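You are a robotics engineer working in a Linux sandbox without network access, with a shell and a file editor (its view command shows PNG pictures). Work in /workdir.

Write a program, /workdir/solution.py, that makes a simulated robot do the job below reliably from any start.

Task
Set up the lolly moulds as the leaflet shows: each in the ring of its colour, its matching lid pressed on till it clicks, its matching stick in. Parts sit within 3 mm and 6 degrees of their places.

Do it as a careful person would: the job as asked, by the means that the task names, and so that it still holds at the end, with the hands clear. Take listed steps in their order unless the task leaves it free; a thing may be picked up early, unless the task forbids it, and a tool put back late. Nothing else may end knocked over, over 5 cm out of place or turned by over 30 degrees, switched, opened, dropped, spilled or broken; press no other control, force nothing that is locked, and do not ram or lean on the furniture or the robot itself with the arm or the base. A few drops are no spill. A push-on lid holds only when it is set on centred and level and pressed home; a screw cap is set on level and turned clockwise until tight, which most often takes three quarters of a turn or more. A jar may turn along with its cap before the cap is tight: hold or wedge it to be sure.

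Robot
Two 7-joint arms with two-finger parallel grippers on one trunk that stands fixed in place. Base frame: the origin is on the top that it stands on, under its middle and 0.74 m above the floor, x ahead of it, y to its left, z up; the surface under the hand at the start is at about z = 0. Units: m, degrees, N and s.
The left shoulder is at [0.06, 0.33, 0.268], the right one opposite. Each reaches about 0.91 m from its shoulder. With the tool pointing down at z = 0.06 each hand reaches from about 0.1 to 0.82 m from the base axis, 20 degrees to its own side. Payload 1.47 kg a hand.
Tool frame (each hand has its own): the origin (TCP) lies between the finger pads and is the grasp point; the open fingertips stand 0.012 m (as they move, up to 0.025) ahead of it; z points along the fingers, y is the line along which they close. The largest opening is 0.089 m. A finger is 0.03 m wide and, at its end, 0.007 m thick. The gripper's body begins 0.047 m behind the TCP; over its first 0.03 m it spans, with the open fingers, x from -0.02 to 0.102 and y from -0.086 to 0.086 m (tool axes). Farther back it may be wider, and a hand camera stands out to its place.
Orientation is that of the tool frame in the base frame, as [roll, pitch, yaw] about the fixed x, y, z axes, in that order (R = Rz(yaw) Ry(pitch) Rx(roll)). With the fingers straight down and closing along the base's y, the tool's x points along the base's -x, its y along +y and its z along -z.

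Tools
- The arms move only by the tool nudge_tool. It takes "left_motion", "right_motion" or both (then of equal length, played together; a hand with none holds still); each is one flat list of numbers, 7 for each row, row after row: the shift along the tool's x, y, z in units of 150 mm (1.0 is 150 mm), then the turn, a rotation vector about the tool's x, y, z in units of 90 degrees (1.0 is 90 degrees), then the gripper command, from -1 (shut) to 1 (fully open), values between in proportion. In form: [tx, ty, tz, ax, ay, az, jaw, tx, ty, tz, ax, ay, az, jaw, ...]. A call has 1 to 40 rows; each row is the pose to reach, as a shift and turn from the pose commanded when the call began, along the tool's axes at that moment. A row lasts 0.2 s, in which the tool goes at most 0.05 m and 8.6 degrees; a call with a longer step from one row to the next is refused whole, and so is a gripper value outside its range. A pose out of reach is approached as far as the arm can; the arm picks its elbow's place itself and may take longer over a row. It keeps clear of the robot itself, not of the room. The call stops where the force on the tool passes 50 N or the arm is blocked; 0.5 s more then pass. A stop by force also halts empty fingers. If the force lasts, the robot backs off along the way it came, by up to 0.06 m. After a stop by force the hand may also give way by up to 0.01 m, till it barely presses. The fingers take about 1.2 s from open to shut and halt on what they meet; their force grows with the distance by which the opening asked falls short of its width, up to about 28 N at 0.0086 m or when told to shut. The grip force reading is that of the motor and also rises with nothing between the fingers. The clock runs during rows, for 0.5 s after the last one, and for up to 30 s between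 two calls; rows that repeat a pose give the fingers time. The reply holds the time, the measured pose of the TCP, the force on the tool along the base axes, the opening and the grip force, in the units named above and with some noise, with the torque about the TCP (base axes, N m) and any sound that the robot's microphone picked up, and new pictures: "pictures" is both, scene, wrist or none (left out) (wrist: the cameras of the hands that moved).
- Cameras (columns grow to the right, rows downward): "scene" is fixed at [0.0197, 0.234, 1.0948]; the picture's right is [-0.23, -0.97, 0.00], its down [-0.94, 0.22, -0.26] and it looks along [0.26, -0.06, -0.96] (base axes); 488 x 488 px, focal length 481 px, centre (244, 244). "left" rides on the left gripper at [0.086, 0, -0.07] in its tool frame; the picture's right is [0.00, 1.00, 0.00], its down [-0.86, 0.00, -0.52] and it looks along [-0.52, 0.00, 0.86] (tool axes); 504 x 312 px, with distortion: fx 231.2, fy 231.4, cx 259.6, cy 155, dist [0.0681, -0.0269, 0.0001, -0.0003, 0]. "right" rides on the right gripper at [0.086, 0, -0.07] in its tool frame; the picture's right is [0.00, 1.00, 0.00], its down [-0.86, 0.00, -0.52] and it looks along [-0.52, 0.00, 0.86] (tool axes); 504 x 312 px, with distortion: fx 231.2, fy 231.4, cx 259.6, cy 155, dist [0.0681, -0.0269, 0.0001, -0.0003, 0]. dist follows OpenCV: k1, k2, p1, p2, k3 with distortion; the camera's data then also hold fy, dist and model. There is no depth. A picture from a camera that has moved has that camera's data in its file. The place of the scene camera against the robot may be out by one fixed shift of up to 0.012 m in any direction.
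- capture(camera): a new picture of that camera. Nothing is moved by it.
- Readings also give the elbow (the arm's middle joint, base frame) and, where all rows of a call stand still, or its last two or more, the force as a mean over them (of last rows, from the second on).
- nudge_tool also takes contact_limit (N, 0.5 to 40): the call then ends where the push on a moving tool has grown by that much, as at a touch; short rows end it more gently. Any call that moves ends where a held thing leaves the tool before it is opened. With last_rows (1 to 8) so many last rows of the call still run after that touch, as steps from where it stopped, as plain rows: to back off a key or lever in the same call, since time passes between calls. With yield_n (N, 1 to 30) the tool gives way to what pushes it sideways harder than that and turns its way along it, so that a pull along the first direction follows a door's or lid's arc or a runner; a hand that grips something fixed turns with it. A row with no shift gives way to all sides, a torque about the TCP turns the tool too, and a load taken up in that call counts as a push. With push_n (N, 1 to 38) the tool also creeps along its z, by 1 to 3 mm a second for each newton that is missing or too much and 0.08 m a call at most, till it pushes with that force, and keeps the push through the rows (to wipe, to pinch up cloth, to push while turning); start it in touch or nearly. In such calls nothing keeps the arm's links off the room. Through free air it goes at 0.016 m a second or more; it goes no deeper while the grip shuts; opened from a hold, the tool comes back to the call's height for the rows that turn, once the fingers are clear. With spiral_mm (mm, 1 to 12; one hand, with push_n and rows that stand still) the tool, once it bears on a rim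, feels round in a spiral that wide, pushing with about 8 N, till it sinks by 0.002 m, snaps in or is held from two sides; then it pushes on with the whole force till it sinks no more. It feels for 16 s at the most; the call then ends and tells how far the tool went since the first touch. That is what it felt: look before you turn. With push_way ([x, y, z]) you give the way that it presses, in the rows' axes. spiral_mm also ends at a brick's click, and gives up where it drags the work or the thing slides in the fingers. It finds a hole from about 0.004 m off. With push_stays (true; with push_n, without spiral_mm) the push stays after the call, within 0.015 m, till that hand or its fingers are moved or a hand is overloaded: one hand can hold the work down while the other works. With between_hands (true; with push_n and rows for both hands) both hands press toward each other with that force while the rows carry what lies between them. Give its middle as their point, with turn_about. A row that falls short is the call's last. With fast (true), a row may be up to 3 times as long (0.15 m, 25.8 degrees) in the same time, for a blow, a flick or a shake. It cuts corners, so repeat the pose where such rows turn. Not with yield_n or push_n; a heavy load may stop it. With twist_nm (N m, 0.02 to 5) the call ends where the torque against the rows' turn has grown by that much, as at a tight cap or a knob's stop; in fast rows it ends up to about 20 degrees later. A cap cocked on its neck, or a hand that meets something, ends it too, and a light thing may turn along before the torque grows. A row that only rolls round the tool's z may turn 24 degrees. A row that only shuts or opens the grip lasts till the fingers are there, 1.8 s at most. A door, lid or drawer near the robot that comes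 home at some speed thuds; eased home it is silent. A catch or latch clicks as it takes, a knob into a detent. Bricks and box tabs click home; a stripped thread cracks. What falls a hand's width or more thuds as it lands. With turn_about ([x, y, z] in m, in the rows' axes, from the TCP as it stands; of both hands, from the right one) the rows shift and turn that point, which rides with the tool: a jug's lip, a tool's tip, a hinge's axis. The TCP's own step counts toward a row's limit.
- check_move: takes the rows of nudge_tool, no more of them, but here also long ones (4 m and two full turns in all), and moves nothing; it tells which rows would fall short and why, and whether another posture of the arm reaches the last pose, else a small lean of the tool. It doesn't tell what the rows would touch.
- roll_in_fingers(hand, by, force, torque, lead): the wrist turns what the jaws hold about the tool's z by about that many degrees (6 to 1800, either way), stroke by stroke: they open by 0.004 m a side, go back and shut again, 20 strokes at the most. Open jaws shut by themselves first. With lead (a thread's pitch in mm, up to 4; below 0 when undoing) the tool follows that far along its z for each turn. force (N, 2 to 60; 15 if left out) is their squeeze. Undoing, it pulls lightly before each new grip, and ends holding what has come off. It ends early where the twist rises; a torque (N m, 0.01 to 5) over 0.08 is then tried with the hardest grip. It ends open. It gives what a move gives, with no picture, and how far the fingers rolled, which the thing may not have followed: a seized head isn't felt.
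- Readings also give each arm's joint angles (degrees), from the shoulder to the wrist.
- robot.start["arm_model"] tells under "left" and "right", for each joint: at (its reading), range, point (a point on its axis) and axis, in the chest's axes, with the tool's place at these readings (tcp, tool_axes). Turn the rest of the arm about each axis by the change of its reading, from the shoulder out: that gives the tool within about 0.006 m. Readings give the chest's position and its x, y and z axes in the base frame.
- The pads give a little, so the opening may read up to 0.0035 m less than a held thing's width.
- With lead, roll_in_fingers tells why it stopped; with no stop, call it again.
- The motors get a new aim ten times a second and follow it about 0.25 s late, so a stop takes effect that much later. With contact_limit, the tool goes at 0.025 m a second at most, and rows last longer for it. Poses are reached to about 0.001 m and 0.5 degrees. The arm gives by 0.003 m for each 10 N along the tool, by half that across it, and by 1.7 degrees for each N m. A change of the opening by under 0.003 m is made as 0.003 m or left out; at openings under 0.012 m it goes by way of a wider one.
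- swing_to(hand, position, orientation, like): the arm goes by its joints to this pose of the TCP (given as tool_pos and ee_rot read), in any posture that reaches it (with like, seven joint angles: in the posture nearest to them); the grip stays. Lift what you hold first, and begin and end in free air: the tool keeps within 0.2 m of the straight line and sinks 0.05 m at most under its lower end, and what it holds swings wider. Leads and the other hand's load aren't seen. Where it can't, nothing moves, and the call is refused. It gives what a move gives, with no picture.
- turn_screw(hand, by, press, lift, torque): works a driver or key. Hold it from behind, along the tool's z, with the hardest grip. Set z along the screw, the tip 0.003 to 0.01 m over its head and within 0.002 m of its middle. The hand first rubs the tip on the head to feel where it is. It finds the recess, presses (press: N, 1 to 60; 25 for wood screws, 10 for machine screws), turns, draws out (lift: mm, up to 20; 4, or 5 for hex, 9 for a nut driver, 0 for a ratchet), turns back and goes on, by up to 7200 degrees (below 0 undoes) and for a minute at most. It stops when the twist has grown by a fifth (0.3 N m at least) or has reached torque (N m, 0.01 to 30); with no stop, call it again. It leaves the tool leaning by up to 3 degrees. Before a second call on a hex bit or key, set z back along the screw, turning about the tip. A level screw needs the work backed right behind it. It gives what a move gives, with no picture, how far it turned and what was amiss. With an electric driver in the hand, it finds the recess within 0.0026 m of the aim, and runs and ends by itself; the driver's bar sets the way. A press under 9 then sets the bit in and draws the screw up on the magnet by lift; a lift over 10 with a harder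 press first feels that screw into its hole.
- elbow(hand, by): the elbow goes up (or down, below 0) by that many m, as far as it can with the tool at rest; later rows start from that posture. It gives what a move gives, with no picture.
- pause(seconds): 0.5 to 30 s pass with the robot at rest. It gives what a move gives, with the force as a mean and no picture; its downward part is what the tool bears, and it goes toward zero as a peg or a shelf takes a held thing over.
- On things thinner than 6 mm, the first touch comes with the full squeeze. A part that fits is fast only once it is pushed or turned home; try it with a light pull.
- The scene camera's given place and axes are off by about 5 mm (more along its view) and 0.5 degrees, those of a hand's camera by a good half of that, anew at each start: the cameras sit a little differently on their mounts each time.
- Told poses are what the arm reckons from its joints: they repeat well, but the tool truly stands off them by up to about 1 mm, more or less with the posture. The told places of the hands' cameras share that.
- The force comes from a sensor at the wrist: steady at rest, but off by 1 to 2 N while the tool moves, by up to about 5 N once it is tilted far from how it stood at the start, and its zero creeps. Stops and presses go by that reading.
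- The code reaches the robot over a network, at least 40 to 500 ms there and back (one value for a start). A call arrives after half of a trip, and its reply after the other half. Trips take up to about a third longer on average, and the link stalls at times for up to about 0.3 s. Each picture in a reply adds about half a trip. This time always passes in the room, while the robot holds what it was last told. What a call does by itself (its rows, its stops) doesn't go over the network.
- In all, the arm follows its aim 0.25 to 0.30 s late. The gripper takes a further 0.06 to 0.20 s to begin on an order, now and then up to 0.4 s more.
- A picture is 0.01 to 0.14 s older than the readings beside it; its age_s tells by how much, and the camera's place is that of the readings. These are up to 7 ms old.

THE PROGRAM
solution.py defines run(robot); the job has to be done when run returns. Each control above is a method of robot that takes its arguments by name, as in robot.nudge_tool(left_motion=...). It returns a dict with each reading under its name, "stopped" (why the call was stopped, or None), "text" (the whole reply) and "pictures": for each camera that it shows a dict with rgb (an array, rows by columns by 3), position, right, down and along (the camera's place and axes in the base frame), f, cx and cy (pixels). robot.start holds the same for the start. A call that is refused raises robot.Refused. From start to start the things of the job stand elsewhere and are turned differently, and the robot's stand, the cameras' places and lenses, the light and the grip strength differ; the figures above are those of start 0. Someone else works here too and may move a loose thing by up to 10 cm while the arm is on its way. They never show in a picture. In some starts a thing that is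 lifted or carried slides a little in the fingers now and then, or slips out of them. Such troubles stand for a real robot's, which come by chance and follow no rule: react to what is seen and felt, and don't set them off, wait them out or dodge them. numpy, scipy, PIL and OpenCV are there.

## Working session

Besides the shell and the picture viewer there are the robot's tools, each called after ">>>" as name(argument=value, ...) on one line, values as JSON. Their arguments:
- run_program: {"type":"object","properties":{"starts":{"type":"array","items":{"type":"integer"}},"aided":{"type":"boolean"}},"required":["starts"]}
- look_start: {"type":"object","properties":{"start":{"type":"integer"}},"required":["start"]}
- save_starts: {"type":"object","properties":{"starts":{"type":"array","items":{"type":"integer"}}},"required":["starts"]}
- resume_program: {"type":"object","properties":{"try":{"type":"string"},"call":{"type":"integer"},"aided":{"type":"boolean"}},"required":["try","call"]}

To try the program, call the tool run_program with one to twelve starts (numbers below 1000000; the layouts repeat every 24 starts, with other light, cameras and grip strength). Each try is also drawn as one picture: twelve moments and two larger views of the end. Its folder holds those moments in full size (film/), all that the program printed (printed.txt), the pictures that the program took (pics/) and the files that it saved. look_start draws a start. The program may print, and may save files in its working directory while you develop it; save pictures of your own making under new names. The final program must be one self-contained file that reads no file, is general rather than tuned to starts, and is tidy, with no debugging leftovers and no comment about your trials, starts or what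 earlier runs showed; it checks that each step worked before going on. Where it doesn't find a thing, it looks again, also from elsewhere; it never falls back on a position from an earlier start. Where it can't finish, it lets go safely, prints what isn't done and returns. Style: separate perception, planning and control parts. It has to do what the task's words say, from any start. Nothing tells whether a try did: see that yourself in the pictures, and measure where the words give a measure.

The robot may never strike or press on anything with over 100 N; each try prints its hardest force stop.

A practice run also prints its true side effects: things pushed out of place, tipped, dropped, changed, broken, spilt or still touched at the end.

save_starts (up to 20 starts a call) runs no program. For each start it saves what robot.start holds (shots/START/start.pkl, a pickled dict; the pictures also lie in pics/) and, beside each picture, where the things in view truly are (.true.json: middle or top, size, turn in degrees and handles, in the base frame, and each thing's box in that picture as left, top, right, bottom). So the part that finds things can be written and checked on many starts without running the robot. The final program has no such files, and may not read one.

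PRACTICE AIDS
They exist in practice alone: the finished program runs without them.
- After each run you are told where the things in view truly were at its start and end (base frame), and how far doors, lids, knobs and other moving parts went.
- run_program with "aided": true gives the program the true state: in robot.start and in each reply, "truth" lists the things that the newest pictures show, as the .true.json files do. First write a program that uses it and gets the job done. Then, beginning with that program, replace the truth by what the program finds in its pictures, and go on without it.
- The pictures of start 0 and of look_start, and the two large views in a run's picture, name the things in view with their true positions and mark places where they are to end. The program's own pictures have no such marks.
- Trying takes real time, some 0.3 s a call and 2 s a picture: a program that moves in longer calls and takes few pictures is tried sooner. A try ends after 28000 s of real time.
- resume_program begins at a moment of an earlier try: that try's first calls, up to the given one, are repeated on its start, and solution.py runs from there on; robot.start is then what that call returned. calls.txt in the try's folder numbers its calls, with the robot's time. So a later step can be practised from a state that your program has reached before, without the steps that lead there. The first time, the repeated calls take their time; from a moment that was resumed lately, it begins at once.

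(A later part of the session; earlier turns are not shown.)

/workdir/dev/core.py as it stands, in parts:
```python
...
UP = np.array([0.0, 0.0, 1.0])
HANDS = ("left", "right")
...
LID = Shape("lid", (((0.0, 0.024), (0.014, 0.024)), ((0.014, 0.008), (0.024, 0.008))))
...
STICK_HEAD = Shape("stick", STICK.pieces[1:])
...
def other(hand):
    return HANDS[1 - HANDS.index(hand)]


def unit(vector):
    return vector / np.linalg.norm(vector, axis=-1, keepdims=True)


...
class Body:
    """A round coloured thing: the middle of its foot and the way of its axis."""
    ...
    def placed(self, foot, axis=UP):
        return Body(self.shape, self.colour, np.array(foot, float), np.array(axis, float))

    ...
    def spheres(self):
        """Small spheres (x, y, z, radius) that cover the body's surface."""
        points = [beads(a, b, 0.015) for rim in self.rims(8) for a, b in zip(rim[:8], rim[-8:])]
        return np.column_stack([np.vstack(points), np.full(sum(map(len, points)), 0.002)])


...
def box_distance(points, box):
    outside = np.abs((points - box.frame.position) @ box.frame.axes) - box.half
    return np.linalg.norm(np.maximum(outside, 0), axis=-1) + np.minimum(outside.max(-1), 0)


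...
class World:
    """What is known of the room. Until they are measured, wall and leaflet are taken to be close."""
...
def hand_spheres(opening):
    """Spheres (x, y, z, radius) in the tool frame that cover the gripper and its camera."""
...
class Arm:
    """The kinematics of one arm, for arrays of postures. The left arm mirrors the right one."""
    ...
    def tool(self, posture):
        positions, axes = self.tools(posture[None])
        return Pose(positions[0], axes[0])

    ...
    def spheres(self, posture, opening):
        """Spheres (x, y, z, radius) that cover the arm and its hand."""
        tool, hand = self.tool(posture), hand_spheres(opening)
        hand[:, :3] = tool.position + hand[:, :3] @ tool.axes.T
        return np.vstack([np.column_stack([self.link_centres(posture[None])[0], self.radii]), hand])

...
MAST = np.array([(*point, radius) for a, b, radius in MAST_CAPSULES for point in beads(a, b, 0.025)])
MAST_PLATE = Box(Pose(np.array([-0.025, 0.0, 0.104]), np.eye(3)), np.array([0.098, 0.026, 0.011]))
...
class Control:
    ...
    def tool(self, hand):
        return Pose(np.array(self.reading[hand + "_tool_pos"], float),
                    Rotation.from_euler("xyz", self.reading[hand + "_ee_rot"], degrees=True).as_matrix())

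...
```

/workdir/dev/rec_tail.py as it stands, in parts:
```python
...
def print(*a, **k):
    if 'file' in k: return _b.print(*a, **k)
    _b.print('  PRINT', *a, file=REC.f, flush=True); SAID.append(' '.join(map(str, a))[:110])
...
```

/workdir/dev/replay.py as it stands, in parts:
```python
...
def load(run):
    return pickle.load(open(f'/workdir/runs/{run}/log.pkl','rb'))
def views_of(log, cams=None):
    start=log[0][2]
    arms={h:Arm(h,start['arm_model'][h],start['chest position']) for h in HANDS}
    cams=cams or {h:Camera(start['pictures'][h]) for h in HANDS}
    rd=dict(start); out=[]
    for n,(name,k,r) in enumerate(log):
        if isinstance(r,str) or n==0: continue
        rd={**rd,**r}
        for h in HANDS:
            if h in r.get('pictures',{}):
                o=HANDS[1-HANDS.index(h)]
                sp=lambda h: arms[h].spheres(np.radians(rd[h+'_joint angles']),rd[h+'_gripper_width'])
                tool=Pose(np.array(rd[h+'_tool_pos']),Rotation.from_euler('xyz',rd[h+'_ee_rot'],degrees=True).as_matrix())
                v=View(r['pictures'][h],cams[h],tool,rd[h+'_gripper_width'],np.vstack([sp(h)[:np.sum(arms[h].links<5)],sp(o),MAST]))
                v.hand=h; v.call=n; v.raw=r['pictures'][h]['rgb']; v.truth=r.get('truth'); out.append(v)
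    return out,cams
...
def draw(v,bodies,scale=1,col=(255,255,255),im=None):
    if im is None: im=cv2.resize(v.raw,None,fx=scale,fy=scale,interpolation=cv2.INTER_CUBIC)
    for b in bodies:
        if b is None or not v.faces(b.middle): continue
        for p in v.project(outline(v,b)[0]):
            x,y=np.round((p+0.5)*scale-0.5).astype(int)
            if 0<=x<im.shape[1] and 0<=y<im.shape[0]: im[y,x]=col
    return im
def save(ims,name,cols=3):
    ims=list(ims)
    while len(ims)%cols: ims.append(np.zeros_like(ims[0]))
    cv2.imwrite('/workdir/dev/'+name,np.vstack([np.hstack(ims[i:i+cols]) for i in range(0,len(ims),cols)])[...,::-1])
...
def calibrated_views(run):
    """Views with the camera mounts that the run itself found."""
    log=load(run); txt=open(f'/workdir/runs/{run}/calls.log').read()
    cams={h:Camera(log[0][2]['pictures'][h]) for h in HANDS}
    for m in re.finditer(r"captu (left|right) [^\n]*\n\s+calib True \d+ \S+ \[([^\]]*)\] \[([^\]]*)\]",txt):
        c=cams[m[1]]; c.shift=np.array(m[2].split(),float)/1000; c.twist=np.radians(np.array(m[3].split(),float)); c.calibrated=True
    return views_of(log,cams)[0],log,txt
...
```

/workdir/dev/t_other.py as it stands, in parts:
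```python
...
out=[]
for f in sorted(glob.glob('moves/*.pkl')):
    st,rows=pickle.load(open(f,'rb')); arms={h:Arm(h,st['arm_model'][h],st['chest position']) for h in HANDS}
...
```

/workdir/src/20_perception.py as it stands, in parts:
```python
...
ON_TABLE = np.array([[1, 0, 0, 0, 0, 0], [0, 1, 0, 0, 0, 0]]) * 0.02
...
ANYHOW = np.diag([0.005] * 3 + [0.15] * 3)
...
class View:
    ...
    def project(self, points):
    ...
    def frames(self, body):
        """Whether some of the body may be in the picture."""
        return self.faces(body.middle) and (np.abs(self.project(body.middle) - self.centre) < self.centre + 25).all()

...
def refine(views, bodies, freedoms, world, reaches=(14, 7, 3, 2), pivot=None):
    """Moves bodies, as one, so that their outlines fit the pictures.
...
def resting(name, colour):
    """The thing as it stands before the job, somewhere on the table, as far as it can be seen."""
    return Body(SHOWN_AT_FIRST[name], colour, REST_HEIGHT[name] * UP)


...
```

```bash
cd /workdir/dev; cat > t_self3.py <<'EOF'
from replay import *
import glob,os
out=[]
for f in sorted(glob.glob('moves/*.pkl')):
    st,rows=pickle.load(open(f,'rb')); arms={h:Arm(h,st['arm_model'][h],st['chest position']) for h in HANDS}
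    seen={True:[],False:[]}
    for r in rows:
        good=r['ok'] and not r['body']
        if not good and (f[6:9]=='013'): continue
        q=r['b'] if r['ok'] else r['like']
        if q is None or any(np.abs(q-s).max()<0.25 for s in seen[good]): continue
        arm=arms[r['h']]; n=len(arm.links)
        A=arm.spheres(q,r['w']); H=A[n:]
        for who,(ar,qq) in dict(own=(arm,q),oth=(arms[other(r['h'])],r['o'])).items():
            B=ar.spheres(qq,0.05)[:n][ar.links<3]
            D=np.linalg.norm(H[:,None,:3]-B[:,:3],axis=2)-H[:,3:]-B[:,3]
            if D.min()>0.045: continue
            seen[good].append(q)
            i,j=np.unravel_index(D.argmin(),D.shape)
            ax,sh=ar.frames(qq[None]); loc=(H[i,:3]-sh[0,1])@ax[0,1]*[1,ar.side,1]
            d=unit(B[j,:3]-H[i,:3])@arm.tool(q).axes
            out.append((good,int(D.min()*1000),who,f[6:-4].replace('start',''),r['n'],'w%d'%(r['w']*1000),'hand',(hand_spheres(r['w'])[i]*1000).round().astype(int).tolist(),d.round(1).tolist(),'in1',(loc*1000).astype(int).tolist(),(D.min(0)*1000).astype(int)[3:13].tolist()))
for o in sorted(out,key=lambda o:o[:2])[:56]: print(*[str(x).replace(',','') for x in o])
print((arm.centres[3:13]*1000).round().astype(int).tolist())
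EOF
python3 t_self3.py
```

```text
False 13 own 016_20 106 w56 hand [-7 -55 -40 12] [-1.0 -0.2 -0.0] in1 [32 -70 -2] [55 34 27 13 37 60 90 97 109 127]
False 13 own 016_20 210 w56 hand [-7 -55 -40 12] [-1.0 -0.2 -0.0] in1 [6 -77 -2] [55 34 27 13 38 63 97 103 114 129]
False 13 own 016_23 144 w88 hand [0 14 -110 39] [-0.9 0.4 0.3] in1 [80 -61 26] [36 26 23 13 30 49 77 89 102 120]
False 13 own 016_23 145 w88 hand [0 14 -110 39] [-0.9 0.4 0.3] in1 [60 -81 26] [36 26 23 13 34 55 87 96 112 130]
False 17 own 016_19 170 w30 hand [0 40 -90 22] [-0.8 0.6 0.1] in1 [59 -69 6] [47 34 24 17 36 55 84 95 113 135]
False 18 oth 016_16 129 w57 hand [0 -14 -110 39] [-1.0 -0.1 0.3] in1 [85 152 22] [66 60 67 76 58 39 18 18 24 21]
False 18 oth 016_16 130 w57 hand [0 -14 -110 39] [-1.0 -0.1 0.3] in1 [85 152 22] [66 60 67 76 58 39 18 18 24 21]
False 18 oth 016_16 131 w57 hand [0 -14 -110 39] [-1.0 -0.1 0.3] in1 [85 152 22] [66 60 67 76 58 39 18 18 24 21]
False 20 own 016_20 110 w56 hand [-7 55 -40 12] [-1.0 0.1 -0.0] in1 [70 -46 -2] [57 37 31 20 36 55 84 102 117 134]
False 22 oth 016_16 125 w57 hand [0 -14 -110 39] [-1.0 -0.0 0.3] in1 [100 140 22] [58 51 58 69 53 39 24 22 27 23]
False 22 oth 016_16 126 w57 hand [0 -14 -110 39] [-1.0 -0.0 0.3] in1 [100 140 22] [58 51 58 69 53 39 24 22 27 23]
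False 22 oth 016_16 127 w57 hand [0 -14 -110 39] [-1.0 -0.0 0.3] in1 [100 140 22] [58 51 58 69 53 39 24 22 27 23]
False 22 oth 016_16 133 w57 hand [0 -14 -110 39] [-1.0 -0.0 0.3] in1 [100 140 22] [58 51 58 69 53 39 24 22 27 23]
False 22 oth 016_16 137 w57 hand [0 -14 -110 39] [-1.0 -0.0 0.3] in1 [100 140 22] [58 51 58 69 53 39 24 22 27 23]
False 22 own 016_19 283 w30 hand [0 -14 -110 39] [-0.8 -0.5 0.2] in1 [99 -47 26] [48 40 30 22 32 45 68 87 109 133]
False 23 own 016_19 160 w30 hand [0 14 -110 39] [-0.8 0.5 0.2] in1 [87 -68 26] [49 42 33 23 39 58 86 98 111 129]
False 23 own 016_19 161 w30 hand [0 14 -110 39] [-0.8 0.5 0.2] in1 [60 -93 26] [49 42 33 23 44 66 98 106 121 140]
False 25 own 016_19 275 w30 hand [0 -14 -110 39] [-0.9 -0.3 0.2] in1 [80 -79 26] [51 46 40 25 43 63 93 105 121 134]
False 26 own 016_19 163 w30 hand [0 14 -110 39] [-0.9 0.2 0.2] in1 [90 -69 26] [53 47 43 26 42 61 88 97 107 124]
False 26 own 016_19 277 w30 hand [0 14 -110 39] [-0.9 0.2 0.2] in1 [62 -95 26] [53 47 43 26 47 69 101 108 118 134]
False 26 own 016_20 105 w56 hand [0 -18 -77 30] [-0.9 -0.3 0.3] in1 [79 -66 33] [60 41 35 26 43 62 91 98 111 127]
False 26 own 016_20 108 w56 hand [0 -18 -77 30] [-0.9 -0.3 0.3] in1 [44 -93 33] [60 41 35 26 48 71 104 107 117 132]
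False 28 own 016_17 86 w60 hand [-7 -57 -41 12] [-1.0 -0.1 -0.1] in1 [38 -83 -6] [60 43 38 28 49 69 98 104 117 135]
False 31 own 016_19 246 w31 hand [0 14 -110 39] [-0.8 0.5 0.2] in1 [85 -83 26] [58 50 41 31 50 70 99 110 123 140]
False 31 own 016_19 247 w31 hand [0 14 -110 39] [-0.8 0.5 0.2] in1 [61 -102 26] [58 50 41 31 53 76 107 115 129 148]
False 33 own 016_16 192 w31 hand [0 14 -110 39] [-0.9 0.4 0.2] in1 [88 -82 27] [59 52 44 33 51 70 99 110 122 138]
False 33 own 016_16 193 w31 hand [0 14 -110 39] [-0.9 0.4 0.2] in1 [58 -106 27] [59 52 44 33 55 77 109 117 131 149]
False 35 own 016_22 67 w59 hand [0 -18 -77 30] [-0.9 -0.3 0.2] in1 [82 -79 26] [65 49 44 35 54 74 102 108 121 136]
False 36 own 016_17 254 w15 hand [0 14 -110 39] [-1.0 -0.1 0.2] in1 [91 -84 26] [64 59 54 36 54 74 103 113 120 134]
True 23 oth 016_18 131 w56 hand [0 -14 -110 39] [0.6 -0.8 -0.1] in1 [95 150 26] [101 76 59 49 39 33 25 23 26 28]
True 23 oth 016_18 184 w56 hand [7 55 -40 12] [0.7 0.6 -0.3] in1 [37 148 -39] [104 100 83 68 53 41 23 28 33 40]
True 25 own 016_15 84 w88 hand [7 -71 -50 12] [0.8 -0.6 0.1] in1 [81 -38 6] [76 57 45 25 39 56 83 99 121 147]
True 26 own 013_13 154 w33 hand [0 14 -110 39] [-0.7 0.7 -0.1] in1 [62 -94 -98] [27 26 33 42 60 78 105 124 148 176]
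True 26 own 013_2 56 w88 hand [7 -71 -50 12] [0.1 -1.0 0.1] in1 [49 -75 6] [84 66 46 26 48 70 101 113 129 151]
True 26 own 013_8 82 w88 hand [-7 -71 -50 12] [-0.9 -0.5 0.1] in1 [32 -84 6] [75 55 46 26 50 74 107 115 129 149]
True 26 own 016_19 248 w31 hand [0 40 -90 22] [-0.8 0.6 0.1] in1 [48 -88 7] [56 43 33 26 49 71 101 110 126 146]
True 27 own 013_13 69 w88 hand [-7 -71 -50 12] [-1.0 -0.1 0.1] in1 [16 -89 6] [68 47 39 27 52 76 110 115 126 142]
True 27 own 016_16 194 w31 hand [0 40 -90 22] [-0.8 0.5 0.1] in1 [46 -90 6] [56 44 34 27 49 71 102 111 126 146]
True 29 own 013_3 50 w88 hand [-7 71 -50 12] [-1.0 0.2 0.1] in1 [93 -6 6] [71 50 42 29 34 45 66 86 112 141]
True 29 own 016_17 83 w57 hand [-7 -56 -40 12] [-1.0 -0.1 -0.0] in1 [40 -83 -2] [64 45 39 29 50 70 100 106 118 135]
True 29 own 016_20 34 w88 hand [7 -71 -50 12] [0.9 -0.4 0.1] in1 [90 -25 5] [76 57 48 29 39 53 78 96 119 146]
True 30 own 016_8 93 w88 hand [7 -71 -50 12] [0.9 -0.4 0.1] in1 [85 -40 6] [76 57 49 30 43 60 87 104 126 141]
True 31 own 016_16 197 w34 hand [0 14 -110 39] [-0.7 0.7 -0.1] in1 [63 -99 -99] [32 31 37 46 63 81 109 128 151 178]
True 31 own 016_19 251 w34 hand [0 14 -110 39] [-0.7 0.7 -0.1] in1 [65 -98 -98] [32 31 38 47 65 83 110 129 152 179]
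True 32 own 013_12 46 w60 hand [-40 0 -165 13] [-1.0 -0.3 0.1] in1 [77 -59 5] [64 53 47 32 49 68 98 109 127 150]
True 32 own 013_13 72 w60 hand [0 -14 -110 39] [-0.8 -0.6 0.0] in1 [73 -93 -48] [35 38 32 33 49 68 96 109 129 153]
True 32 own 016_14 40 w88 hand [7 -71 -50 12] [0.9 -0.5 0.1] in1 [88 -36 6] [80 61 51 32 44 60 86 102 125 151]
True 33 oth 013_9 100 w41 hand [-40 0 -165 13] [-1.0 0.2 0.2] in1 [68 163 123] [157 147 143 131 110 91 70 56 48 33]
True 34 own 013_3 53 w60 hand [0 14 -110 39] [-0.8 0.6 0.0] in1 [105 -60 -48] [36 39 34 36 52 69 95 112 132 156]
True 34 own 013_6 84 w88 hand [86 0 -73 25] [0.2 -1.0 0.3] in1 [11 -106 29] [81 62 55 34 50 66 91 109 124 138]
True 34 own 013_6 87 w60 hand [86 0 -73 25] [0.1 -1.0 0.0] in1 [7 -106 -86] [42 34 39 53 72 92 121 137 154 175]
True 34 oth 016_19 122 w57 hand [86 0 -73 25] [0.1 -1.0 -0.1] in1 [21 188 -9] [124 109 102 103 85 63 34 42 47 48]
True 34 own 016_19 282 w30 hand [86 0 -73 25] [0.4 0.4 0.8] in1 [29 -44 98] [125 97 76 34 46 62 87 79 79 88]
True 35 own 016_4 246 w31 hand [0 40 -90 22] [-0.8 0.6 0.1] in1 [55 -94 6] [65 51 42 35 57 79 109 118 133 153]
True 36 oth 016_14 167 w30 hand [86 0 -73 25] [0.7 -0.7 -0.1] in1 [80 159 -11] [141 121 109 101 79 58 36 41 57 80]
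True 36 own 016_22 64 w56 hand [-7 -55 -40 12] [-1.0 -0.0 -0.0] in1 [45 -89 -2] [68 51 45 36 55 74 104 109 121 138]
[[0, 0, -130], [0, 0, -90], [0, 0, -50], [0, 0, 0], [0, 25, 0], [0, 50, 0], [0, 82, 0], [0, 82, 37], [0, 82, 73], [0, 82, 110]]
```

```bash
cd /workdir/dev; cat > t_self4.py <<'EOF'
from replay import *
import glob,os
S={True:[],False:[]}; N={True:[],False:[]}
for f in sorted(glob.glob('moves/*.pkl')):
    st,rows=pickle.load(open(f,'rb')); arms={h:Arm(h,st['arm_model'][h],st['chest position']) for h in HANDS}
    for r in rows:
        good=r['ok'] and not r['body']
        if not good and (f[6:9]=='013' or '016_start21' in f): continue
        q=r['b'] if r['ok'] else r['like']
        if q is None: continue
        arm=arms[r['h']]; n=len(arm.links); t=arm.tool(q)
        B=np.vstack([arm.spheres(q,0.05)[:n][arm.links<3],arms[other(r['h'])].spheres(r['o'],0.05)[:n][arm.links<3]])
        B[:,:3]=(B[:,:3]-t.position)@t.axes; S[good].append(B); N[good].append((f[6:-4],r['n']))
S={k:np.array(v) for k,v in S.items()}
res=[]
for x in np.arange(-0.1,0.001,0.01):
  for z in np.arange(-0.15,-0.03,0.01):
    g={k:(np.linalg.norm(v[...,:3]-[x,0,z],axis=2)-v[...,3]).min(1) for k,v in S.items()}
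    res.append((round(g[True].min()-g[False].max(),4),round(x,2),round(z,2),g[False].max().round(4),g[True].min().round(4),N[False][g[False].argmax()],N[True][g[True].argmin()]))
for r in sorted(res,reverse=True)[:10]: print(*r)
EOF
python3 t_self4.py
```

```text
-0.0014 -0.04 -0.09 0.0468 0.0454 ('016_start22', 184) ('016_start17', 225)
-0.0019 -0.04 -0.1 0.0515 0.0496 ('016_start22', 184) ('013_start9', 100)
-0.0021 -0.03 -0.09 0.0539 0.0518 ('016_start22', 184) ('016_start17', 225)
-0.0028 -0.02 -0.09 0.0615 0.0587 ('016_start22', 184) ('016_start17', 225)
-0.0029 -0.03 -0.1 0.0583 0.0554 ('016_start22', 184) ('013_start13', 157)
-0.0042 -0.01 -0.09 0.0694 0.0652 ('016_start22', 184) ('013_start13', 157)
-0.0046 -0.05 -0.09 0.0428 0.0382 ('016_start19', 173) ('016_start17', 253)
-0.0047 -0.04 -0.08 0.0458 0.041 ('016_start19', 173) ('016_start17', 225)
-0.0049 -0.03 -0.08 0.0525 0.0477 ('016_start19', 246) ('016_start17', 225)
-0.005 -0.02 -0.08 0.0598 0.0548 ('016_start19', 246) ('016_start17', 225)
```

```bash
cd /workdir/dev; cat > t_self5.py <<'EOF'
from replay import *
import glob,os
R={}
for f in sorted(glob.glob('moves/*.pkl')):
    st,rows=pickle.load(open(f,'rb')); arms={h:Arm(h,st['arm_model'][h],st['chest position']) for h in HANDS}
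    for r in rows:
        if not (r['ok'] and not r['body']): continue
        q=r['b']; arm=arms[r['h']]; n=len(arm.links); t=arm.tool(q); p=t.position+t.axes@[-.04,0,-.09]
        A=arm.spheres(q,0.05)[:n]; B=arms[other(r['h'])].spheres(r['o'],0.05)
        d=lambda S:(np.linalg.norm(S[:,:3]-p,axis=1)-S[:,3]).min()
        for k,v in dict(own01=d(A[arm.links<2]),own2=d(A[arm.links==2]),own3=d(A[arm.links==3]),own4=d(A[arm.links==4]),oth=d(B),mast=d(MAST),plate=box_distance(p,MAST_PLATE)).items(): R.setdefault(k,[]).append(v)
for k,v in R.items(): print(k,(np.sort(v)[:8]*1000).round())
EOF
python3 t_self5.py
```

```text
own01 [45. 46. 46. 46. 46. 46. 46. 46.]
own2 [58. 65. 66. 71. 71. 87. 88. 88.]
own3 [224. 224. 224. 224. 224. 224. 224. 224.]
own4 [131. 132. 132. 132. 132. 132. 132. 132.]
oth [51. 52. 66. 67. 67. 69. 70. 71.]
mast [56. 57. 59. 65. 66. 66. 67. 67.]
plate [30. 30. 35. 46. 47. 47. 47. 49.]
```

```bash
cd /workdir; grep -vE "glide err|feel err" runs/016_start21/calls.log | awk '/^18[0-9] /{p=1} p' | grep -E "PRINT|special|fallen|neck|sight|held|load|anyhow" | grep -v "swing failed" | cut -c1-150 | head -90
```

```text
      anyhow ('lid', 'purple') 0.17 [359.  67.  28.] 19 0.92
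      anyhow ('lid', 'purple') 0.17 [529. 170.  43.] 81 0.76
      anyhow ('lid', 'purple') 0.17 [360.  68.  41.] 17 0.73
      anyhow ('lid', 'purple') 0.3 [360.  70.  16.] 161 1.0
      anyhow ('lid', 'purple') 0.3 [530. 173.  39.] 82 0.75
      neck [1.24 1.39 1.27]
      fallen ('lid', 'purple') [359.9  69.9  13.6] [ 0.08  0.22 -0.97] 166
      special ('lid', 'purple') [0.359 0.067 0.025] left 0 -110 False
      sight ('lid', 'purple') [-0.7 -0.8  0. ] 1.0 66 [358.1  66.4  25.2]
      sight ('lid', 'purple') [-0.4 -1.3  0. ] 0.8 122 [357.7  65.2  25.2]
      held 0.0492 [ 6.2  0.4 16.9] [-53.9  -0.1]
      load ('lid', 'purple') [ 0.5  0.2 -3.1] [ 0.4 -0.   1.1] 0.89 83 
      anyhow ('lid', 'purple') 0.17 [262.  61.   5.] 21 0.9
      anyhow ('lid', 'purple') 0.17 [ 236. -116.   15.] 168 0.99
      anyhow ('lid', 'purple') 0.3 [ 237. -116.   24.] 13 1.0
      neck [1.3  0.99 1.21]
      fallen ('lid', 'purple') [ 234.3 -116.8   13.7] [-0.25 -0.06 -0.97] 165
      special ('lid', 'purple') [ 0.237 -0.116  0.025] right 0 -110 False
      sight ('lid', 'purple') [0.4 0.7 0. ] 1.0 66 [ 237.7 -115.3   25.3]
      sight ('lid', 'purple') [ 0.4 -0.6  0. ] 0.86 123 [ 238.1 -115.8   25.3]
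      held 0.0488 [ 6.5  0.6 17.6] [-53.8   0.1]
  PRINT purple lid: there was no clear way for the arm
  PRINT purple lid: there was no clear way for the arm
      load ('lid', 'purple') [ 0.5  0.1 -2.3] [0.5 0.  1.3] 0.94 105 
      anyhow ('lid', 'purple') 0.17 [ 238. -118.   15.] 169 0.98
      anyhow ('lid', 'purple') 0.17 [536. 166.  45.] 108 0.82
      anyhow ('lid', 'purple') 0.3 [ 238. -115.   24.] 13 1.0
      anyhow ('lid', 'purple') 0.3 [540. 174.  43.] 96 0.84
      neck [1.24 1.09 1.26]
      fallen ('lid', 'purple') [ 236.8 -117.    13.6] [-0.06 -0.24 -0.97] 166
      special ('lid', 'purple') [ 0.238 -0.114  0.025] left 0 140 False
      sight ('lid', 'purple') [-0.9  1.5  0. ] 0.57 79 [ 236.6 -112.6   25.2]
      sight ('lid', 'purple') [-1.4 -5.6  0. ] 0.33 112 [ 235.2 -118.1   25.2]
  PRINT purple lid: it is not where it was
      anyhow ('lid', 'purple') 0.17 [ 237. -115.   26.] 10 0.97
      anyhow ('lid', 'purple') 0.17 [534. 168.  46.] 97 0.8
      anyhow ('lid', 'purple') 0.3 [ 236. -116.   24.] 13 1.0
      anyhow ('lid', 'purple') 0.3 [532. 165.  50.] 97 0.74
      neck [0.85 1.35 1.37]
      fallen ('lid', 'purple') [ 238.1 -116.2   13.8] [ 0.28 -0.07 -0.96] 163
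      special ('lid', 'purple') [ 0.235 -0.115  0.025] left 0 140 False
      sight ('lid', 'purple') [ 0.9 -1.6  0. ] 0.59 81 [ 235.7 -117.1   25.3]
      sight ('lid', 'purple') [ 0.7 -1.8  0. ] 0.27 110 [ 236.4 -118.9   25.3]
  PRINT purple lid: it is not where it was
      anyhow ('lid', 'purple') 0.17 [ 238. -117.   26.] 6 0.99
      anyhow ('lid', 'purple') 0.17 [532. 168.  48.] 57 0.77
      anyhow ('lid', 'purple') 0.3 [ 236. -117.   25.] 16 0.99
      anyhow ('lid', 'purple') 0.3 [535. 168.  48.] 96 0.74
      neck [1.25 1.26 1.36]
      fallen ('lid', 'purple') [ 237.8 -114.9   13.8] [ 0.17  0.23 -0.96] 163
      special ('lid', 'red') [0.54  0.032 0.   ] right 0 -12 False
      sight ('lid', 'red') [-1.  -0.5  0. ] 1.0 78 [539.3  31.9   0. ]
      sight ('lid', 'red') [-1.1 -1.7 -0. ] 1.0 117 [538.2  30.2   0. ]
      held 0.0168 [10.9  0.5 41. ] [-11.9   0.1]
      load ('lid', 'red') [ 0.4  0.2 -2.7] [-1.   0.1  0.2] 0.94 88 
      sight ('lid', 'red') [ 0.3 -0.4  0. ] 1.0 73 [397.7 151.    0. ]
      sight ('lid', 'red') [-1.   1.2  0. ] 1.0 98 [396.8 152.3   0. ]
      held 0.0168 [ 0.1 -0.  40.4] [-0.2 -0.3]
      load ('lid', 'red') [ 0.1  0.  -1.3] [-0.6 -0.   0. ] 1.0 64 
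      sight ('lid', 'green') [-1.2 -0.3  0. ] 1.0 73 [161.  -74.3   0. ]
      sight ('lid', 'green') [ 1.1 -0.2  0. ] 0.9 94 [162.  -74.5   0. ]
      held 0.0164 [-0.4 -0.5 40.4] [-0.   0.4]
      load ('lid', 'green') [ 0.5 -0.3 -0.8] [-0.8  0.1  0. ] 0.99 73 
      special ('lid', 'blue') [ 0.092 -0.158  0.   ] right 1 0 True
      sight ('lid', 'blue') [-1.  1.  0.] 1.0 73 [  91.1 -156.8    0. ]
      sight ('lid', 'blue') [ 0.2 -1.3  0. ] 0.99 97 [  91.2 -158.1    0. ]
      held 0.0172 [ 0.3  0.2 40.3] [-0.3  0.3]
      load ('lid', 'blue') [ 0.5 -0.  -0.5] [-0.3  0.   0. ] 1.0 85 
      sight ('lid', 'yellow') [-0.5  0.8  0. ] 0.99 73 [ 451.8 -286.7    0. ]
      sight ('lid', 'yellow') [-0.5 -1.   0. ] 1.0 96 [ 451.3 -287.7    0. ]
      held 0.0164 [-0.1  0.9 40.3] [0. 0.]
      load ('lid', 'yellow') [ 0.4  0.3 -0.6] [-0.1  0.   0. ] 1.0 85 
      sight ('lid', 'orange') [-0.3  1.1  0. ] 1.0 73 [ 244.4 -340.5    0. ]
      sight ('lid', 'orange') [ 0.3 -0.9  0. ] 0.98 97 [ 244.7 -341.3    0. ]
      held 0.0176 [ 0.5 -0.4 39. ] [ 0.2 -0.2]
      load ('lid', 'orange') [ 0.7 -0.3  0.2] [-0.3  0.  -0. ] 0.98 82 
      special ('lid', 'purple') [ 0.236 -0.118  0.025] right 0 125 False
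      sight ('lid', 'purple') [-1.9 -2.  -0. ] 0.53 72 [ 233.7 -119.7   25.3]
  PRINT purple lid: it is not where it was
      anyhow ('lid', 'purple') 0.17 [ 238. -116.   27.] 10 0.98
      anyhow ('lid', 'purple') 0.17 [535. 169.  46.] 95 0.83
      anyhow ('lid', 'purple') 0.3 [ 237. -118.   25.] 19 1.0
      anyhow ('lid', 'purple') 0.3 [522. 167.  36.] 131 0.74
      neck [1.16 1.24 0.76]
      fallen ('lid', 'purple') [ 236.8 -115.1   13.7] [-0.06  0.26 -0.96] 165
      special ('lid', 'purple') [ 0.237 -0.118  0.025] right 0 -125 False
      sight ('lid', 'purple') [-0.3 -0.   0. ] 1.0 68 [ 237.1 -118.2   25.3]
      sight ('lid', 'purple') [-0.2  0.5  0. ] 0.96 126 [ 236.9 -117.7   25.3]
      held 0.0488 [ 5.7 -0.  15.7] [-47.  -0.]
      load ('lid', 'purple') [ 0.5 -0.  -0.4] [ 0.9 -0.   1.2] 0.96 77 
```

```bash
cd /workdir/dev; cat replay.py; python3 - <<'EOF'
from replay import *
log=load('016_start21'); last=None
for n,(name,k,r) in enumerate(log):
    if isinstance(r,dict):
        for t in r.get('truth') or []:
            if 'purple' in t['name'] and 'lid' in t['name']:
                s=str({a:b for a,b in t.items() if a not in('box','name','pictures') and 'box' not in a})
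                if s!=last and n<330: print(n,s[:170])
                last=s
EOF
```

```text
import pickle, sys, numpy as np, cv2
sys.path.insert(0,'/workdir/dev')
from core import *
import core
def load(run):
    return pickle.load(open(f'/workdir/runs/{run}/log.pkl','rb'))
def views_of(log, cams=None):
    start=log[0][2]
    arms={h:Arm(h,start['arm_model'][h],start['chest position']) for h in HANDS}
    cams=cams or {h:Camera(start['pictures'][h]) for h in HANDS}
    rd=dict(start); out=[]
    for n,(name,k,r) in enumerate(log):
        if isinstance(r,str) or n==0: continue
        rd={**rd,**r}
        for h in HANDS:
            if h in r.get('pictures',{}):
                o=HANDS[1-HANDS.index(h)]
                sp=lambda h: arms[h].spheres(np.radians(rd[h+'_joint angles']),rd[h+'_gripper_width'])
                tool=Pose(np.array(rd[h+'_tool_pos']),Rotation.from_euler('xyz',rd[h+'_ee_rot'],degrees=True).as_matrix())
                v=View(r['pictures'][h],cams[h],tool,rd[h+'_gripper_width'],np.vstack([sp(h)[:np.sum(arms[h].links<5)],sp(o),MAST]))
                v.hand=h; v.call=n; v.raw=r['pictures'][h]['rgb']; v.truth=r.get('truth'); out.append(v)
    return out,cams
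PAL={'red':(255,0,0),'orange':(255,140,0),'yellow':(255,255,0),'green':(0,220,0),'blue':(0,80,255),'purple':(200,0,255)}
def maskimg(v):
    im=(np.clip(v.rgb,0,255).mean(2,keepdims=True).repeat(3,2)*0.5).astype(np.uint8)
    for c,m in v.strengths.items():
        lv=COLOUR_LIMITS[c][2]
        for k,l in enumerate(lv): im[m>l]=(np.array(PAL[c])*(k+2)/(len(lv)+1)).astype(np.uint8)
    im[v.hidden>0]=im[v.hidden>0]//2+np.array([0,50,50],np.uint8)
    return im
def draw(v,bodies,scale=1,col=(255,255,255),im=None):
    if im is None: im=cv2.resize(v.raw,None,fx=scale,fy=scale,interpolation=cv2.INTER_CUBIC)
    for b in bodies:
        if b is None or not v.faces(b.middle): continue
        for p in v.project(outline(v,b)[0]):
            x,y=np.round((p+0.5)*scale-0.5).astype(int)
            if 0<=x<im.shape[1] and 0<=y<im.shape[0]: im[y,x]=col
    return im
def save(ims,name,cols=3):
    ims=list(ims)
    while len(ims)%cols: ims.append(np.zeros_like(ims[0]))
    cv2.imwrite('/workdir/dev/'+name,np.vstack([np.hstack(ims[i:i+cols]) for i in range(0,len(ims),cols)])[...,::-1])
import re
def calibrated_views(run):
    """Views with the camera mounts that the run itself found."""
    log=load(run); txt=open(f'/workdir/runs/{run}/calls.log').read()
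    cams={h:Camera(log[0][2]['pictures'][h]) for h in HANDS}
    for m in re.finditer(r"captu (left|right) [^\n]*\n\s+calib True \d+ \S+ \[([^\]]*)\] \[([^\]]*)\]",txt):
        c=cams[m[1]]; c.shift=np.array(m[2].split(),float)/1000; c.twist=np.radians(np.array(m[3].split(),float)); c.calibrated=True
    return views_of(log,cams)[0],log,txt
def true_body(v,name,colour):
    for t in v.truth or []:
        w=t['name'].split()
        if w[0]==colour and w[-1]==name:
            b=Body(WHOLE[name],colour,np.zeros(3)); return b.placed(np.array(t['centre'])-b.height/2*UP),t
    return None,None
```

```bash
cd /workdir/dev; python3 - <<'EOF'
from replay import *
vs,log,txt=calibrated_views('016_start21')
print([t['name'] for t in vs[40].truth or []]); 
calls=[int(m[1]) for m in re.finditer(r'^(\d+) [^\n]*\n\s+(?:upright|anyhow|placed[^\n]*\n\s+(?:upright|anyhow))',txt,re.M)]; print(calls)
c=calls[1]; V=[v for v in vs if c-5<=v.call<=c]
ims=[]
for v in V:
    for b in [Body(LID,'purple',np.array([.2365,-.116,.024]),-UP)]:
        p=v.project(b.middle).astype(int); S=5
        im=draw(v,[b],S); x,y=p*S; im=np.pad(im,((200,200),(200,200),(0,0)))[y:y+400,x:x+400]; ims.append(im)
save(ims,'o.png')
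w=World()
for ax in (-UP,unit(np.array([-.25,-.06,-.97]))):
    b=Body(LID,'purple',np.array([.2365,-.116,.024]),ax)
    for F in (ON_TABLE,ANYHOW):
        f=refine(V,[b],F,w,(4,2,2)); print(f.bodies[0].foot.round(4),f.bodies[0].axis.round(2),f.support,f.in_sight)
EOF
```

```text
['lolly stand', 'red lolly mould', 'red lolly stick', 'orange lolly mould', 'orange lolly stick', 'yellow lolly mould', 'yellow lolly stick', 'green lolly mould', 'green lolly stick', 'blue lolly mould', 'blue lolly stick', 'purple lolly mould', 'purple lolly stick', 'red mould lid', 'orange mould lid', 'yellow mould lid']
[172, 182, 204, 237, 252, 267, 288, 397, 420, 446, 469, 502, 527, 542, 567, 587, 612, 629, 737]
[ 0.2365 -0.116   0.024 ] [-0. -0. -1.] 0.0 115
[ 0.2365 -0.116   0.024 ] [-0. -0. -1.] 0.0 115
[ 0.2365 -0.116   0.024 ] [-0.25 -0.06 -0.97] 0.0 112
[ 0.2365 -0.116   0.024 ] [-0.25 -0.06 -0.97] 0.0 112
```

View /workdir/dev/o.png

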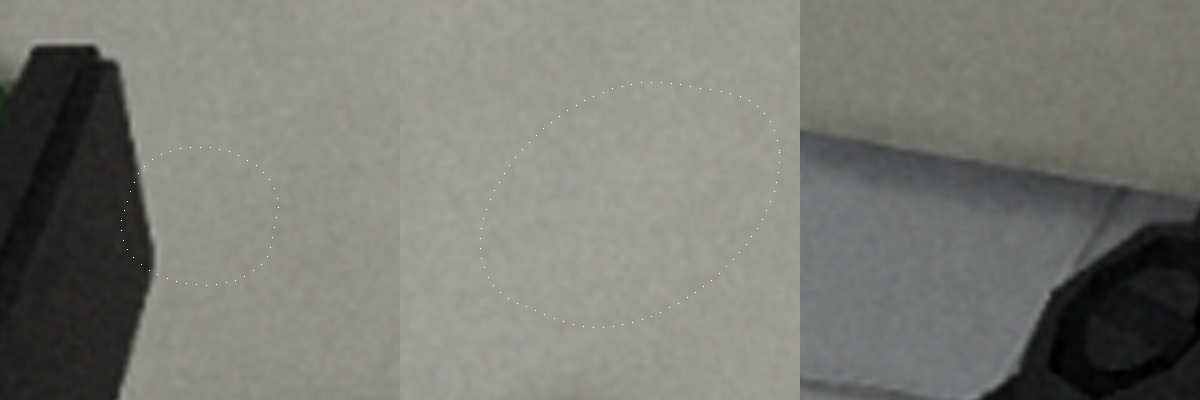

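```bash
cd /workdir/dev; cat > t_flip.py <<'EOF'
from replay import *
vs,log,txt=calibrated_views('016_start21')
c=237; V=[v for v in vs if c-5<=v.call<=c]
ims=[]
for v in V:
    for b in [Body(LID,'purple',np.array([.2365,-.116,.024]),-UP)]:
        p=v.project(b.middle).astype(int); S=6
        im=draw(v,[b],S); x,y=p*S; im=np.pad(im,((160,160),(160,160),(0,0)))[y:y+320,x:x+320]; ims.append(im)
save(ims,'o.png')
w=World()
for c in (237,252,267):
  V=[v for v in vs if c-5<=v.call<=c]
  for ax in (-UP,unit(np.array([-.25,-.06,-.97]))):
    b=Body(LID,'purple',np.array([.2365,-.116,.024]),ax)
    for F in (ON_TABLE,ANYHOW):
        f=refine(V,[b],F,w,(4,2,2)); print(f.bodies[0].foot.round(4),f.bodies[0].axis.round(2),round(f.support,2),f.in_sight)
EOF
python3 t_flip.py
```

```text
[ 0.2371 -0.1159  0.024 ] [ 0.  0. -1.] 0.81 204
[ 0.2364 -0.1156  0.0266] [ 0.06 -0.04 -1.  ] 0.96 205
[ 0.2389 -0.1154  0.024 ] [-0.25 -0.06 -0.97] 0.84 202
[ 0.2386 -0.1154  0.027 ] [-0.21 -0.06 -0.98] 0.99 205
[ 0.2371 -0.116   0.024 ] [ 0.  0. -1.] 0.76 204
[ 0.236  -0.1161  0.0271] [ 0.11  0.02 -0.99] 0.97 205
[ 0.2387 -0.1155  0.024 ] [-0.25 -0.06 -0.97] 0.82 202
[ 0.2388 -0.1155  0.0274] [-0.23 -0.05 -0.97] 1.0 205
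[ 0.2369 -0.116   0.024 ] [ 0.  0. -1.] 0.81 203
[ 0.2367 -0.1152  0.0268] [ 0.02 -0.09 -1.  ] 0.98 205
[ 0.2386 -0.1154  0.024 ] [-0.25 -0.06 -0.97] 0.84 203
[ 0.2386 -0.1152  0.0271] [-0.23 -0.08 -0.97] 1.0 204
```

View /workdir/dev/o.png

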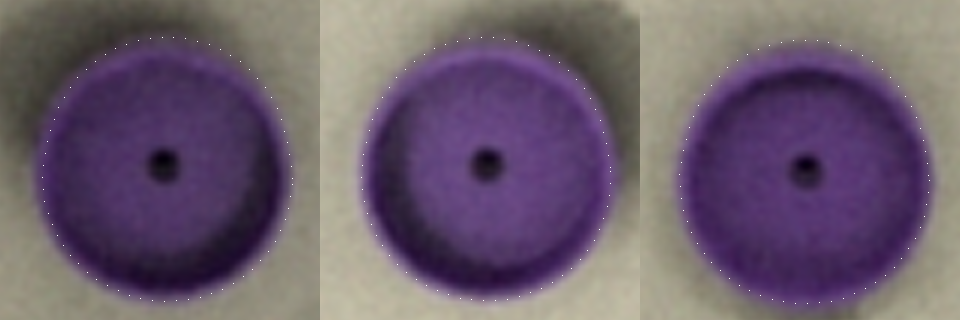

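```bash
cd /workdir/dev; grep -E "found|gone|room|fallen|PRINT [a-z]+ (mould|lid|stick)" ../runs/016_start23/calls.log | cut -c1-110 | uniq | head -40 | awk '{printf "%s | ", $0} END {print ""}' | tr -s ' '; python3 - <<'EOF'
from replay import *
vs,log,txt=calibrated_views('016_start23')
print([(t['name'],np.round(t['centre'],3).tolist()) for t in log[0][2]['truth'] if 'stick' in t['name']])
ims=[]
for v in vs[:6]:
    im=draw(v,[Body(STICK_HEAD,'green',np.array([.487,.135,.014])),Body(STICK_HEAD,'red',np.array([.347,-.354,.014]))],1)
    ims.append(im)
save(ims,'o.png')
EOF
```

```text
 room -0.815 [0.48 0.127 0. ] 10 0.8 0.445 | found ('mould', 'red') [270. 93. -0.] 6 | found ('stick', 'red') [ 321. -384. 14.] 6 | found ('lid', 'red') [ 80. -444. 0.] 6 | found ('stick', 'orange') [ 321. -268. 14.] 6 | found ('lid', 'orange') [ 188. -435. 0.] 6 | found ('mould', 'orange') [ 25. 140. -0.] 6 | found ('mould', 'yellow') [345. 22. -0.] 6 | found ('lid', 'yellow') [ 407. -347. 0.] 6 | found ('stick', 'yellow') [ 320. -424. 14.] 6 | found ('mould', 'green') [ 89. -81. -0.] 6 | found ('lid', 'green') [ 49. -222. -0.] 6 | found ('stick', 'green') [498. 163. 14.] 6 | found ('mould', 'blue') [114. 30. -0.] 6 | found ('stick', 'blue') [ 323. -305. 14.] 6 | found ('mould', 'purple') [276. 278. -0.] 6 | found ('stick', 'purple') [ 322. -344. 14.] 6 | found ('lid', 'purple') [ 409. -582. 0.] 6 | found ('lid', 'blue') [ 144. -558. 0.] 9 | gone ('stick', 'green') [487. 135. 14.] 0.0 | gone ('mould', 'purple') [282. 278. -0.] 0.11 | found ('mould', 'purple') [313. 226. 0.] 1 | PRINT purple mould: something has been moved | fallen ('stick', 'green') [525.9 13.5 25.1] [-0.45 0.75 0.49] 61 | gone ('mould', 'green') [ 93. -80. 0.] 0.46 | gone ('stick', 'red') [ 347. -354. 14.] 0.0 | gone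 ('stick', 'green') [548. -23. 1.] 0.55 | found ('stick', 'red') [ 320. -382. 14.] 1 | PRINT orange mould: something has been moved | fallen ('stick', 'green') [515.6 19.8 41.2] [-0.1 0.56 0.82] 35 | PRINT red mould: out of reach for now | 144 REFUSED swing_to it found no way there; nothing moved | 145 REFUSED swing_to it found no way there; nothing moved | 147 REFUSED swing_to it found no way there; nothing moved | PRINT green lid: there was no clear way for the arm | 149 REFUSED swing_to it found no way there; nothing moved | 150 REFUSED swing_to it found no way there; nothing moved | 151 REFUSED swing_to it found no way there; nothing moved | PRINT green lid: there was no clear way for the arm | 153 REFUSED swing_to it found no way there; nothing moved | 
[('red lolly stick', [0.32, -0.381, 0.064]), ('orange lolly stick', [0.323, -0.267, 0.064]), ('yellow lolly stick', [0.32, -0.419, 0.064]), ('green lolly stick', [0.319, -0.457, 0.064]), ('blue lolly stick', [0.322, -0.305, 0.064]), ('purple lolly stick', [0.321, -0.343, 0.064])]
```

View /workdir/dev/o.png

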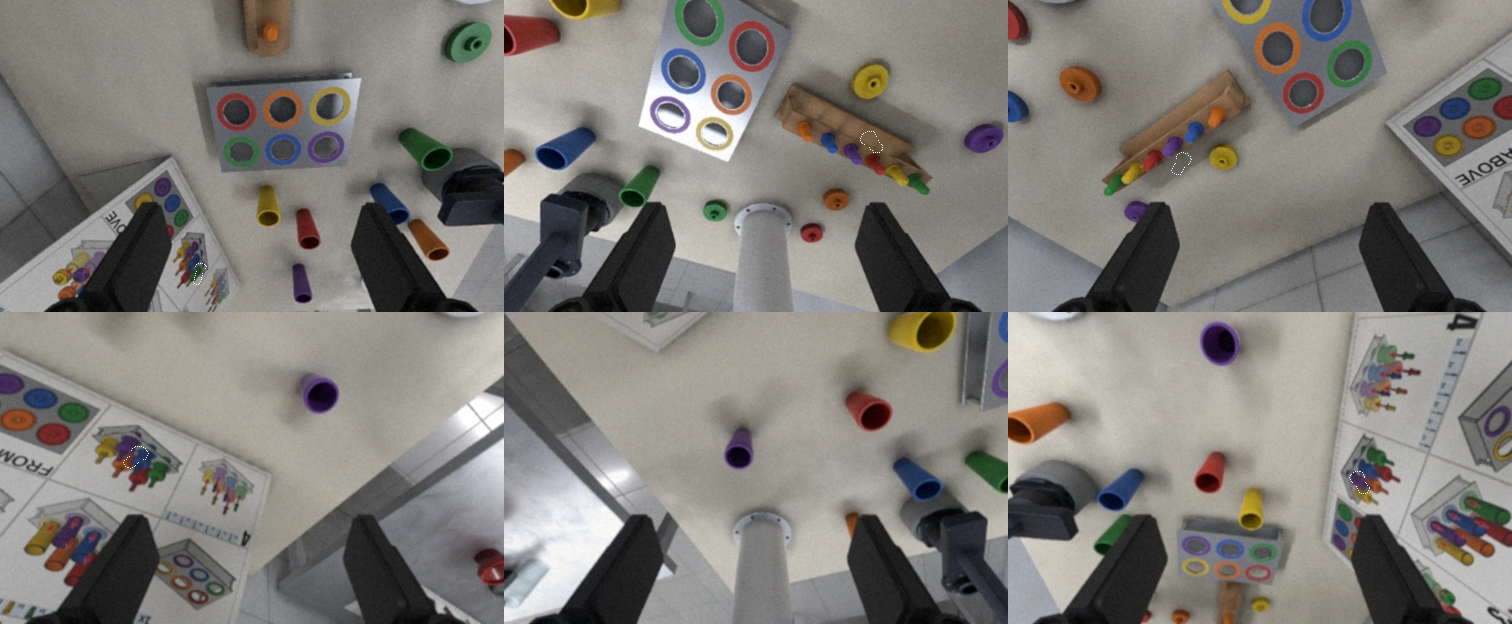

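```bash
cd /workdir/dev; cat > t_gone.py <<'EOF'
from replay import *
import glob
ims=[]
for d in sorted(glob.glob('/workdir/runs/%s*'%sys.argv[1])):
    run=d.split('/')[-1]; txt=open(d+'/calls.log').read()
    ms=[m for m in re.finditer(r"gone \('(\w+)', '(\w+)'\) \[([^\]]*)\] (\S+)",txt) if float(m[4])>float(sys.argv[2])]
    if not ms: continue
    vs,log,txt=calibrated_views(run)
    for m in ms:
        c=int(re.findall(r'^(\d+) ',txt[:m.start()],re.M)[-1]); v=[v for v in vs if v.call==c][0]
        b=resting(m[1],m[2]).placed(np.array(m[3].split(),float)/1000); print(run,c,m[0])
        p=v.project(b.middle).astype(int); S=3
        im=draw(v,[b],S); x,y=p*S; im=np.pad(im,((150,150),(150,150),(0,0)))[y:y+300,x:x+300]; ims.append(im)
save(ims,'o.png',4)
EOF
python3 t_gone.py '01[56]' 0.25
```

```text
015_start2 54 gone ('lid', 'yellow') [560. -28.   0.] 0.54
016_start23 64 gone ('mould', 'green') [ 93. -80.   0.] 0.46
016_start23 71 gone ('stick', 'green') [548. -23.   1.] 0.55
016_start23 324 gone ('stick', 'green') [496.  79. 109.] 0.46
016_start23 340 gone ('stick', 'green') [536. -19.   1.] 0.37
016_start23 364 gone ('stick', 'green') [515. -11.   1.] 0.3Traceback (most recent call last):
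  File "/workdir/dev/t_gone.py", line 14, in <module>
    save(ims,'o.png',4)
    ~~~~^^^^^^^^^^^^^^^
  File "/workdir/dev/replay.py", line 42, in save
    cv2.imwrite('/workdir/dev/'+name,np.vstack([np.hstack(ims[i:i+cols]) for i in range(0,len(ims),cols)])[...,::-1])
                                                ~~~~~~~~~^^^^^^^^^^^^^^^
    return _nx.concatenate(arrs, 1, dtype=dtype, casting=casting)
           ~~~~~~~~~~~~~~~^^^^^^^^^^^^^^^^^^^^^^^^^^^^^^^^^^^^^^^
ValueError: all the input array dimensions except for the concatenation axis must match exactly, but along dimension 0, the array at index 0 has size 300 and the array at index 3 has size 213
```

View /workdir/dev/o.png

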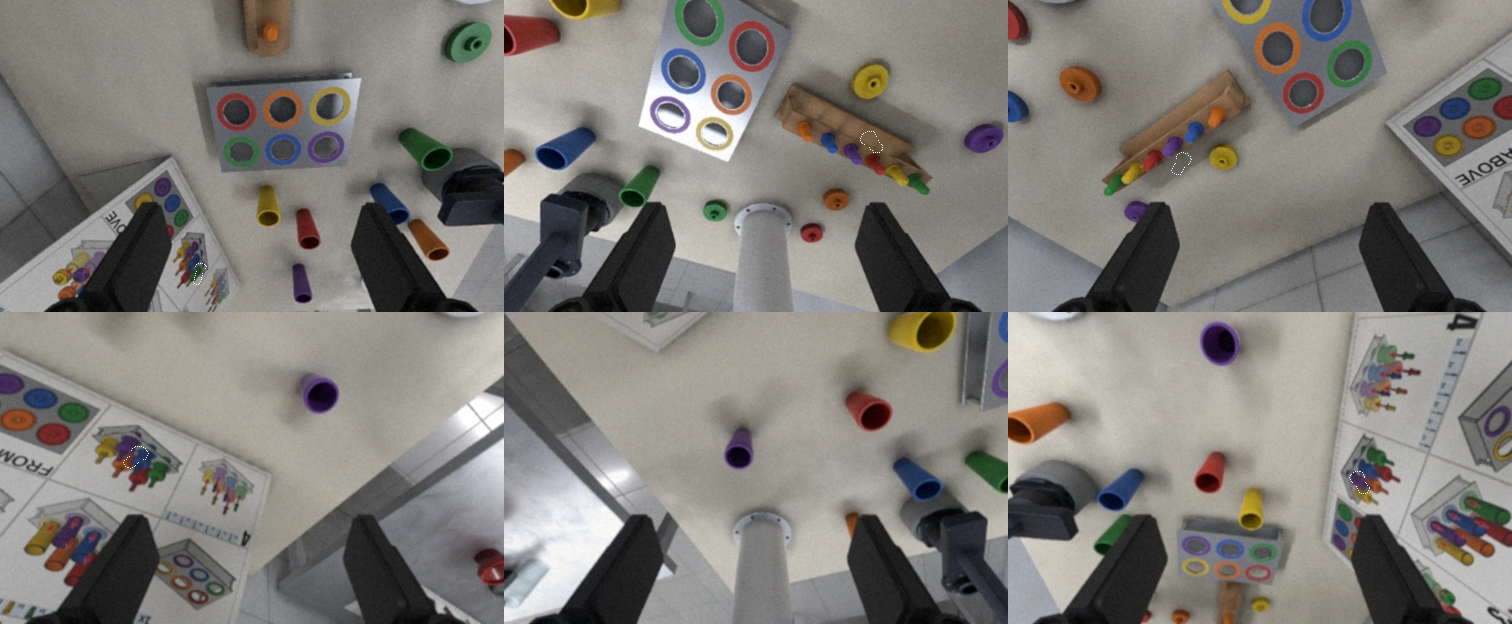

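```bash
cd /workdir/dev; sed -i "s/save(ims,'o.png',4)/save([i for i in ims if i.shape[:2]==(300,300)][:int(sys.argv[3])],'o.png',min(4,int(sys.argv[3])))/" t_gone.py; python3 t_gone.py '01[56]' 0.25 2 >/dev/null && echo ok
```

```text
ok
```

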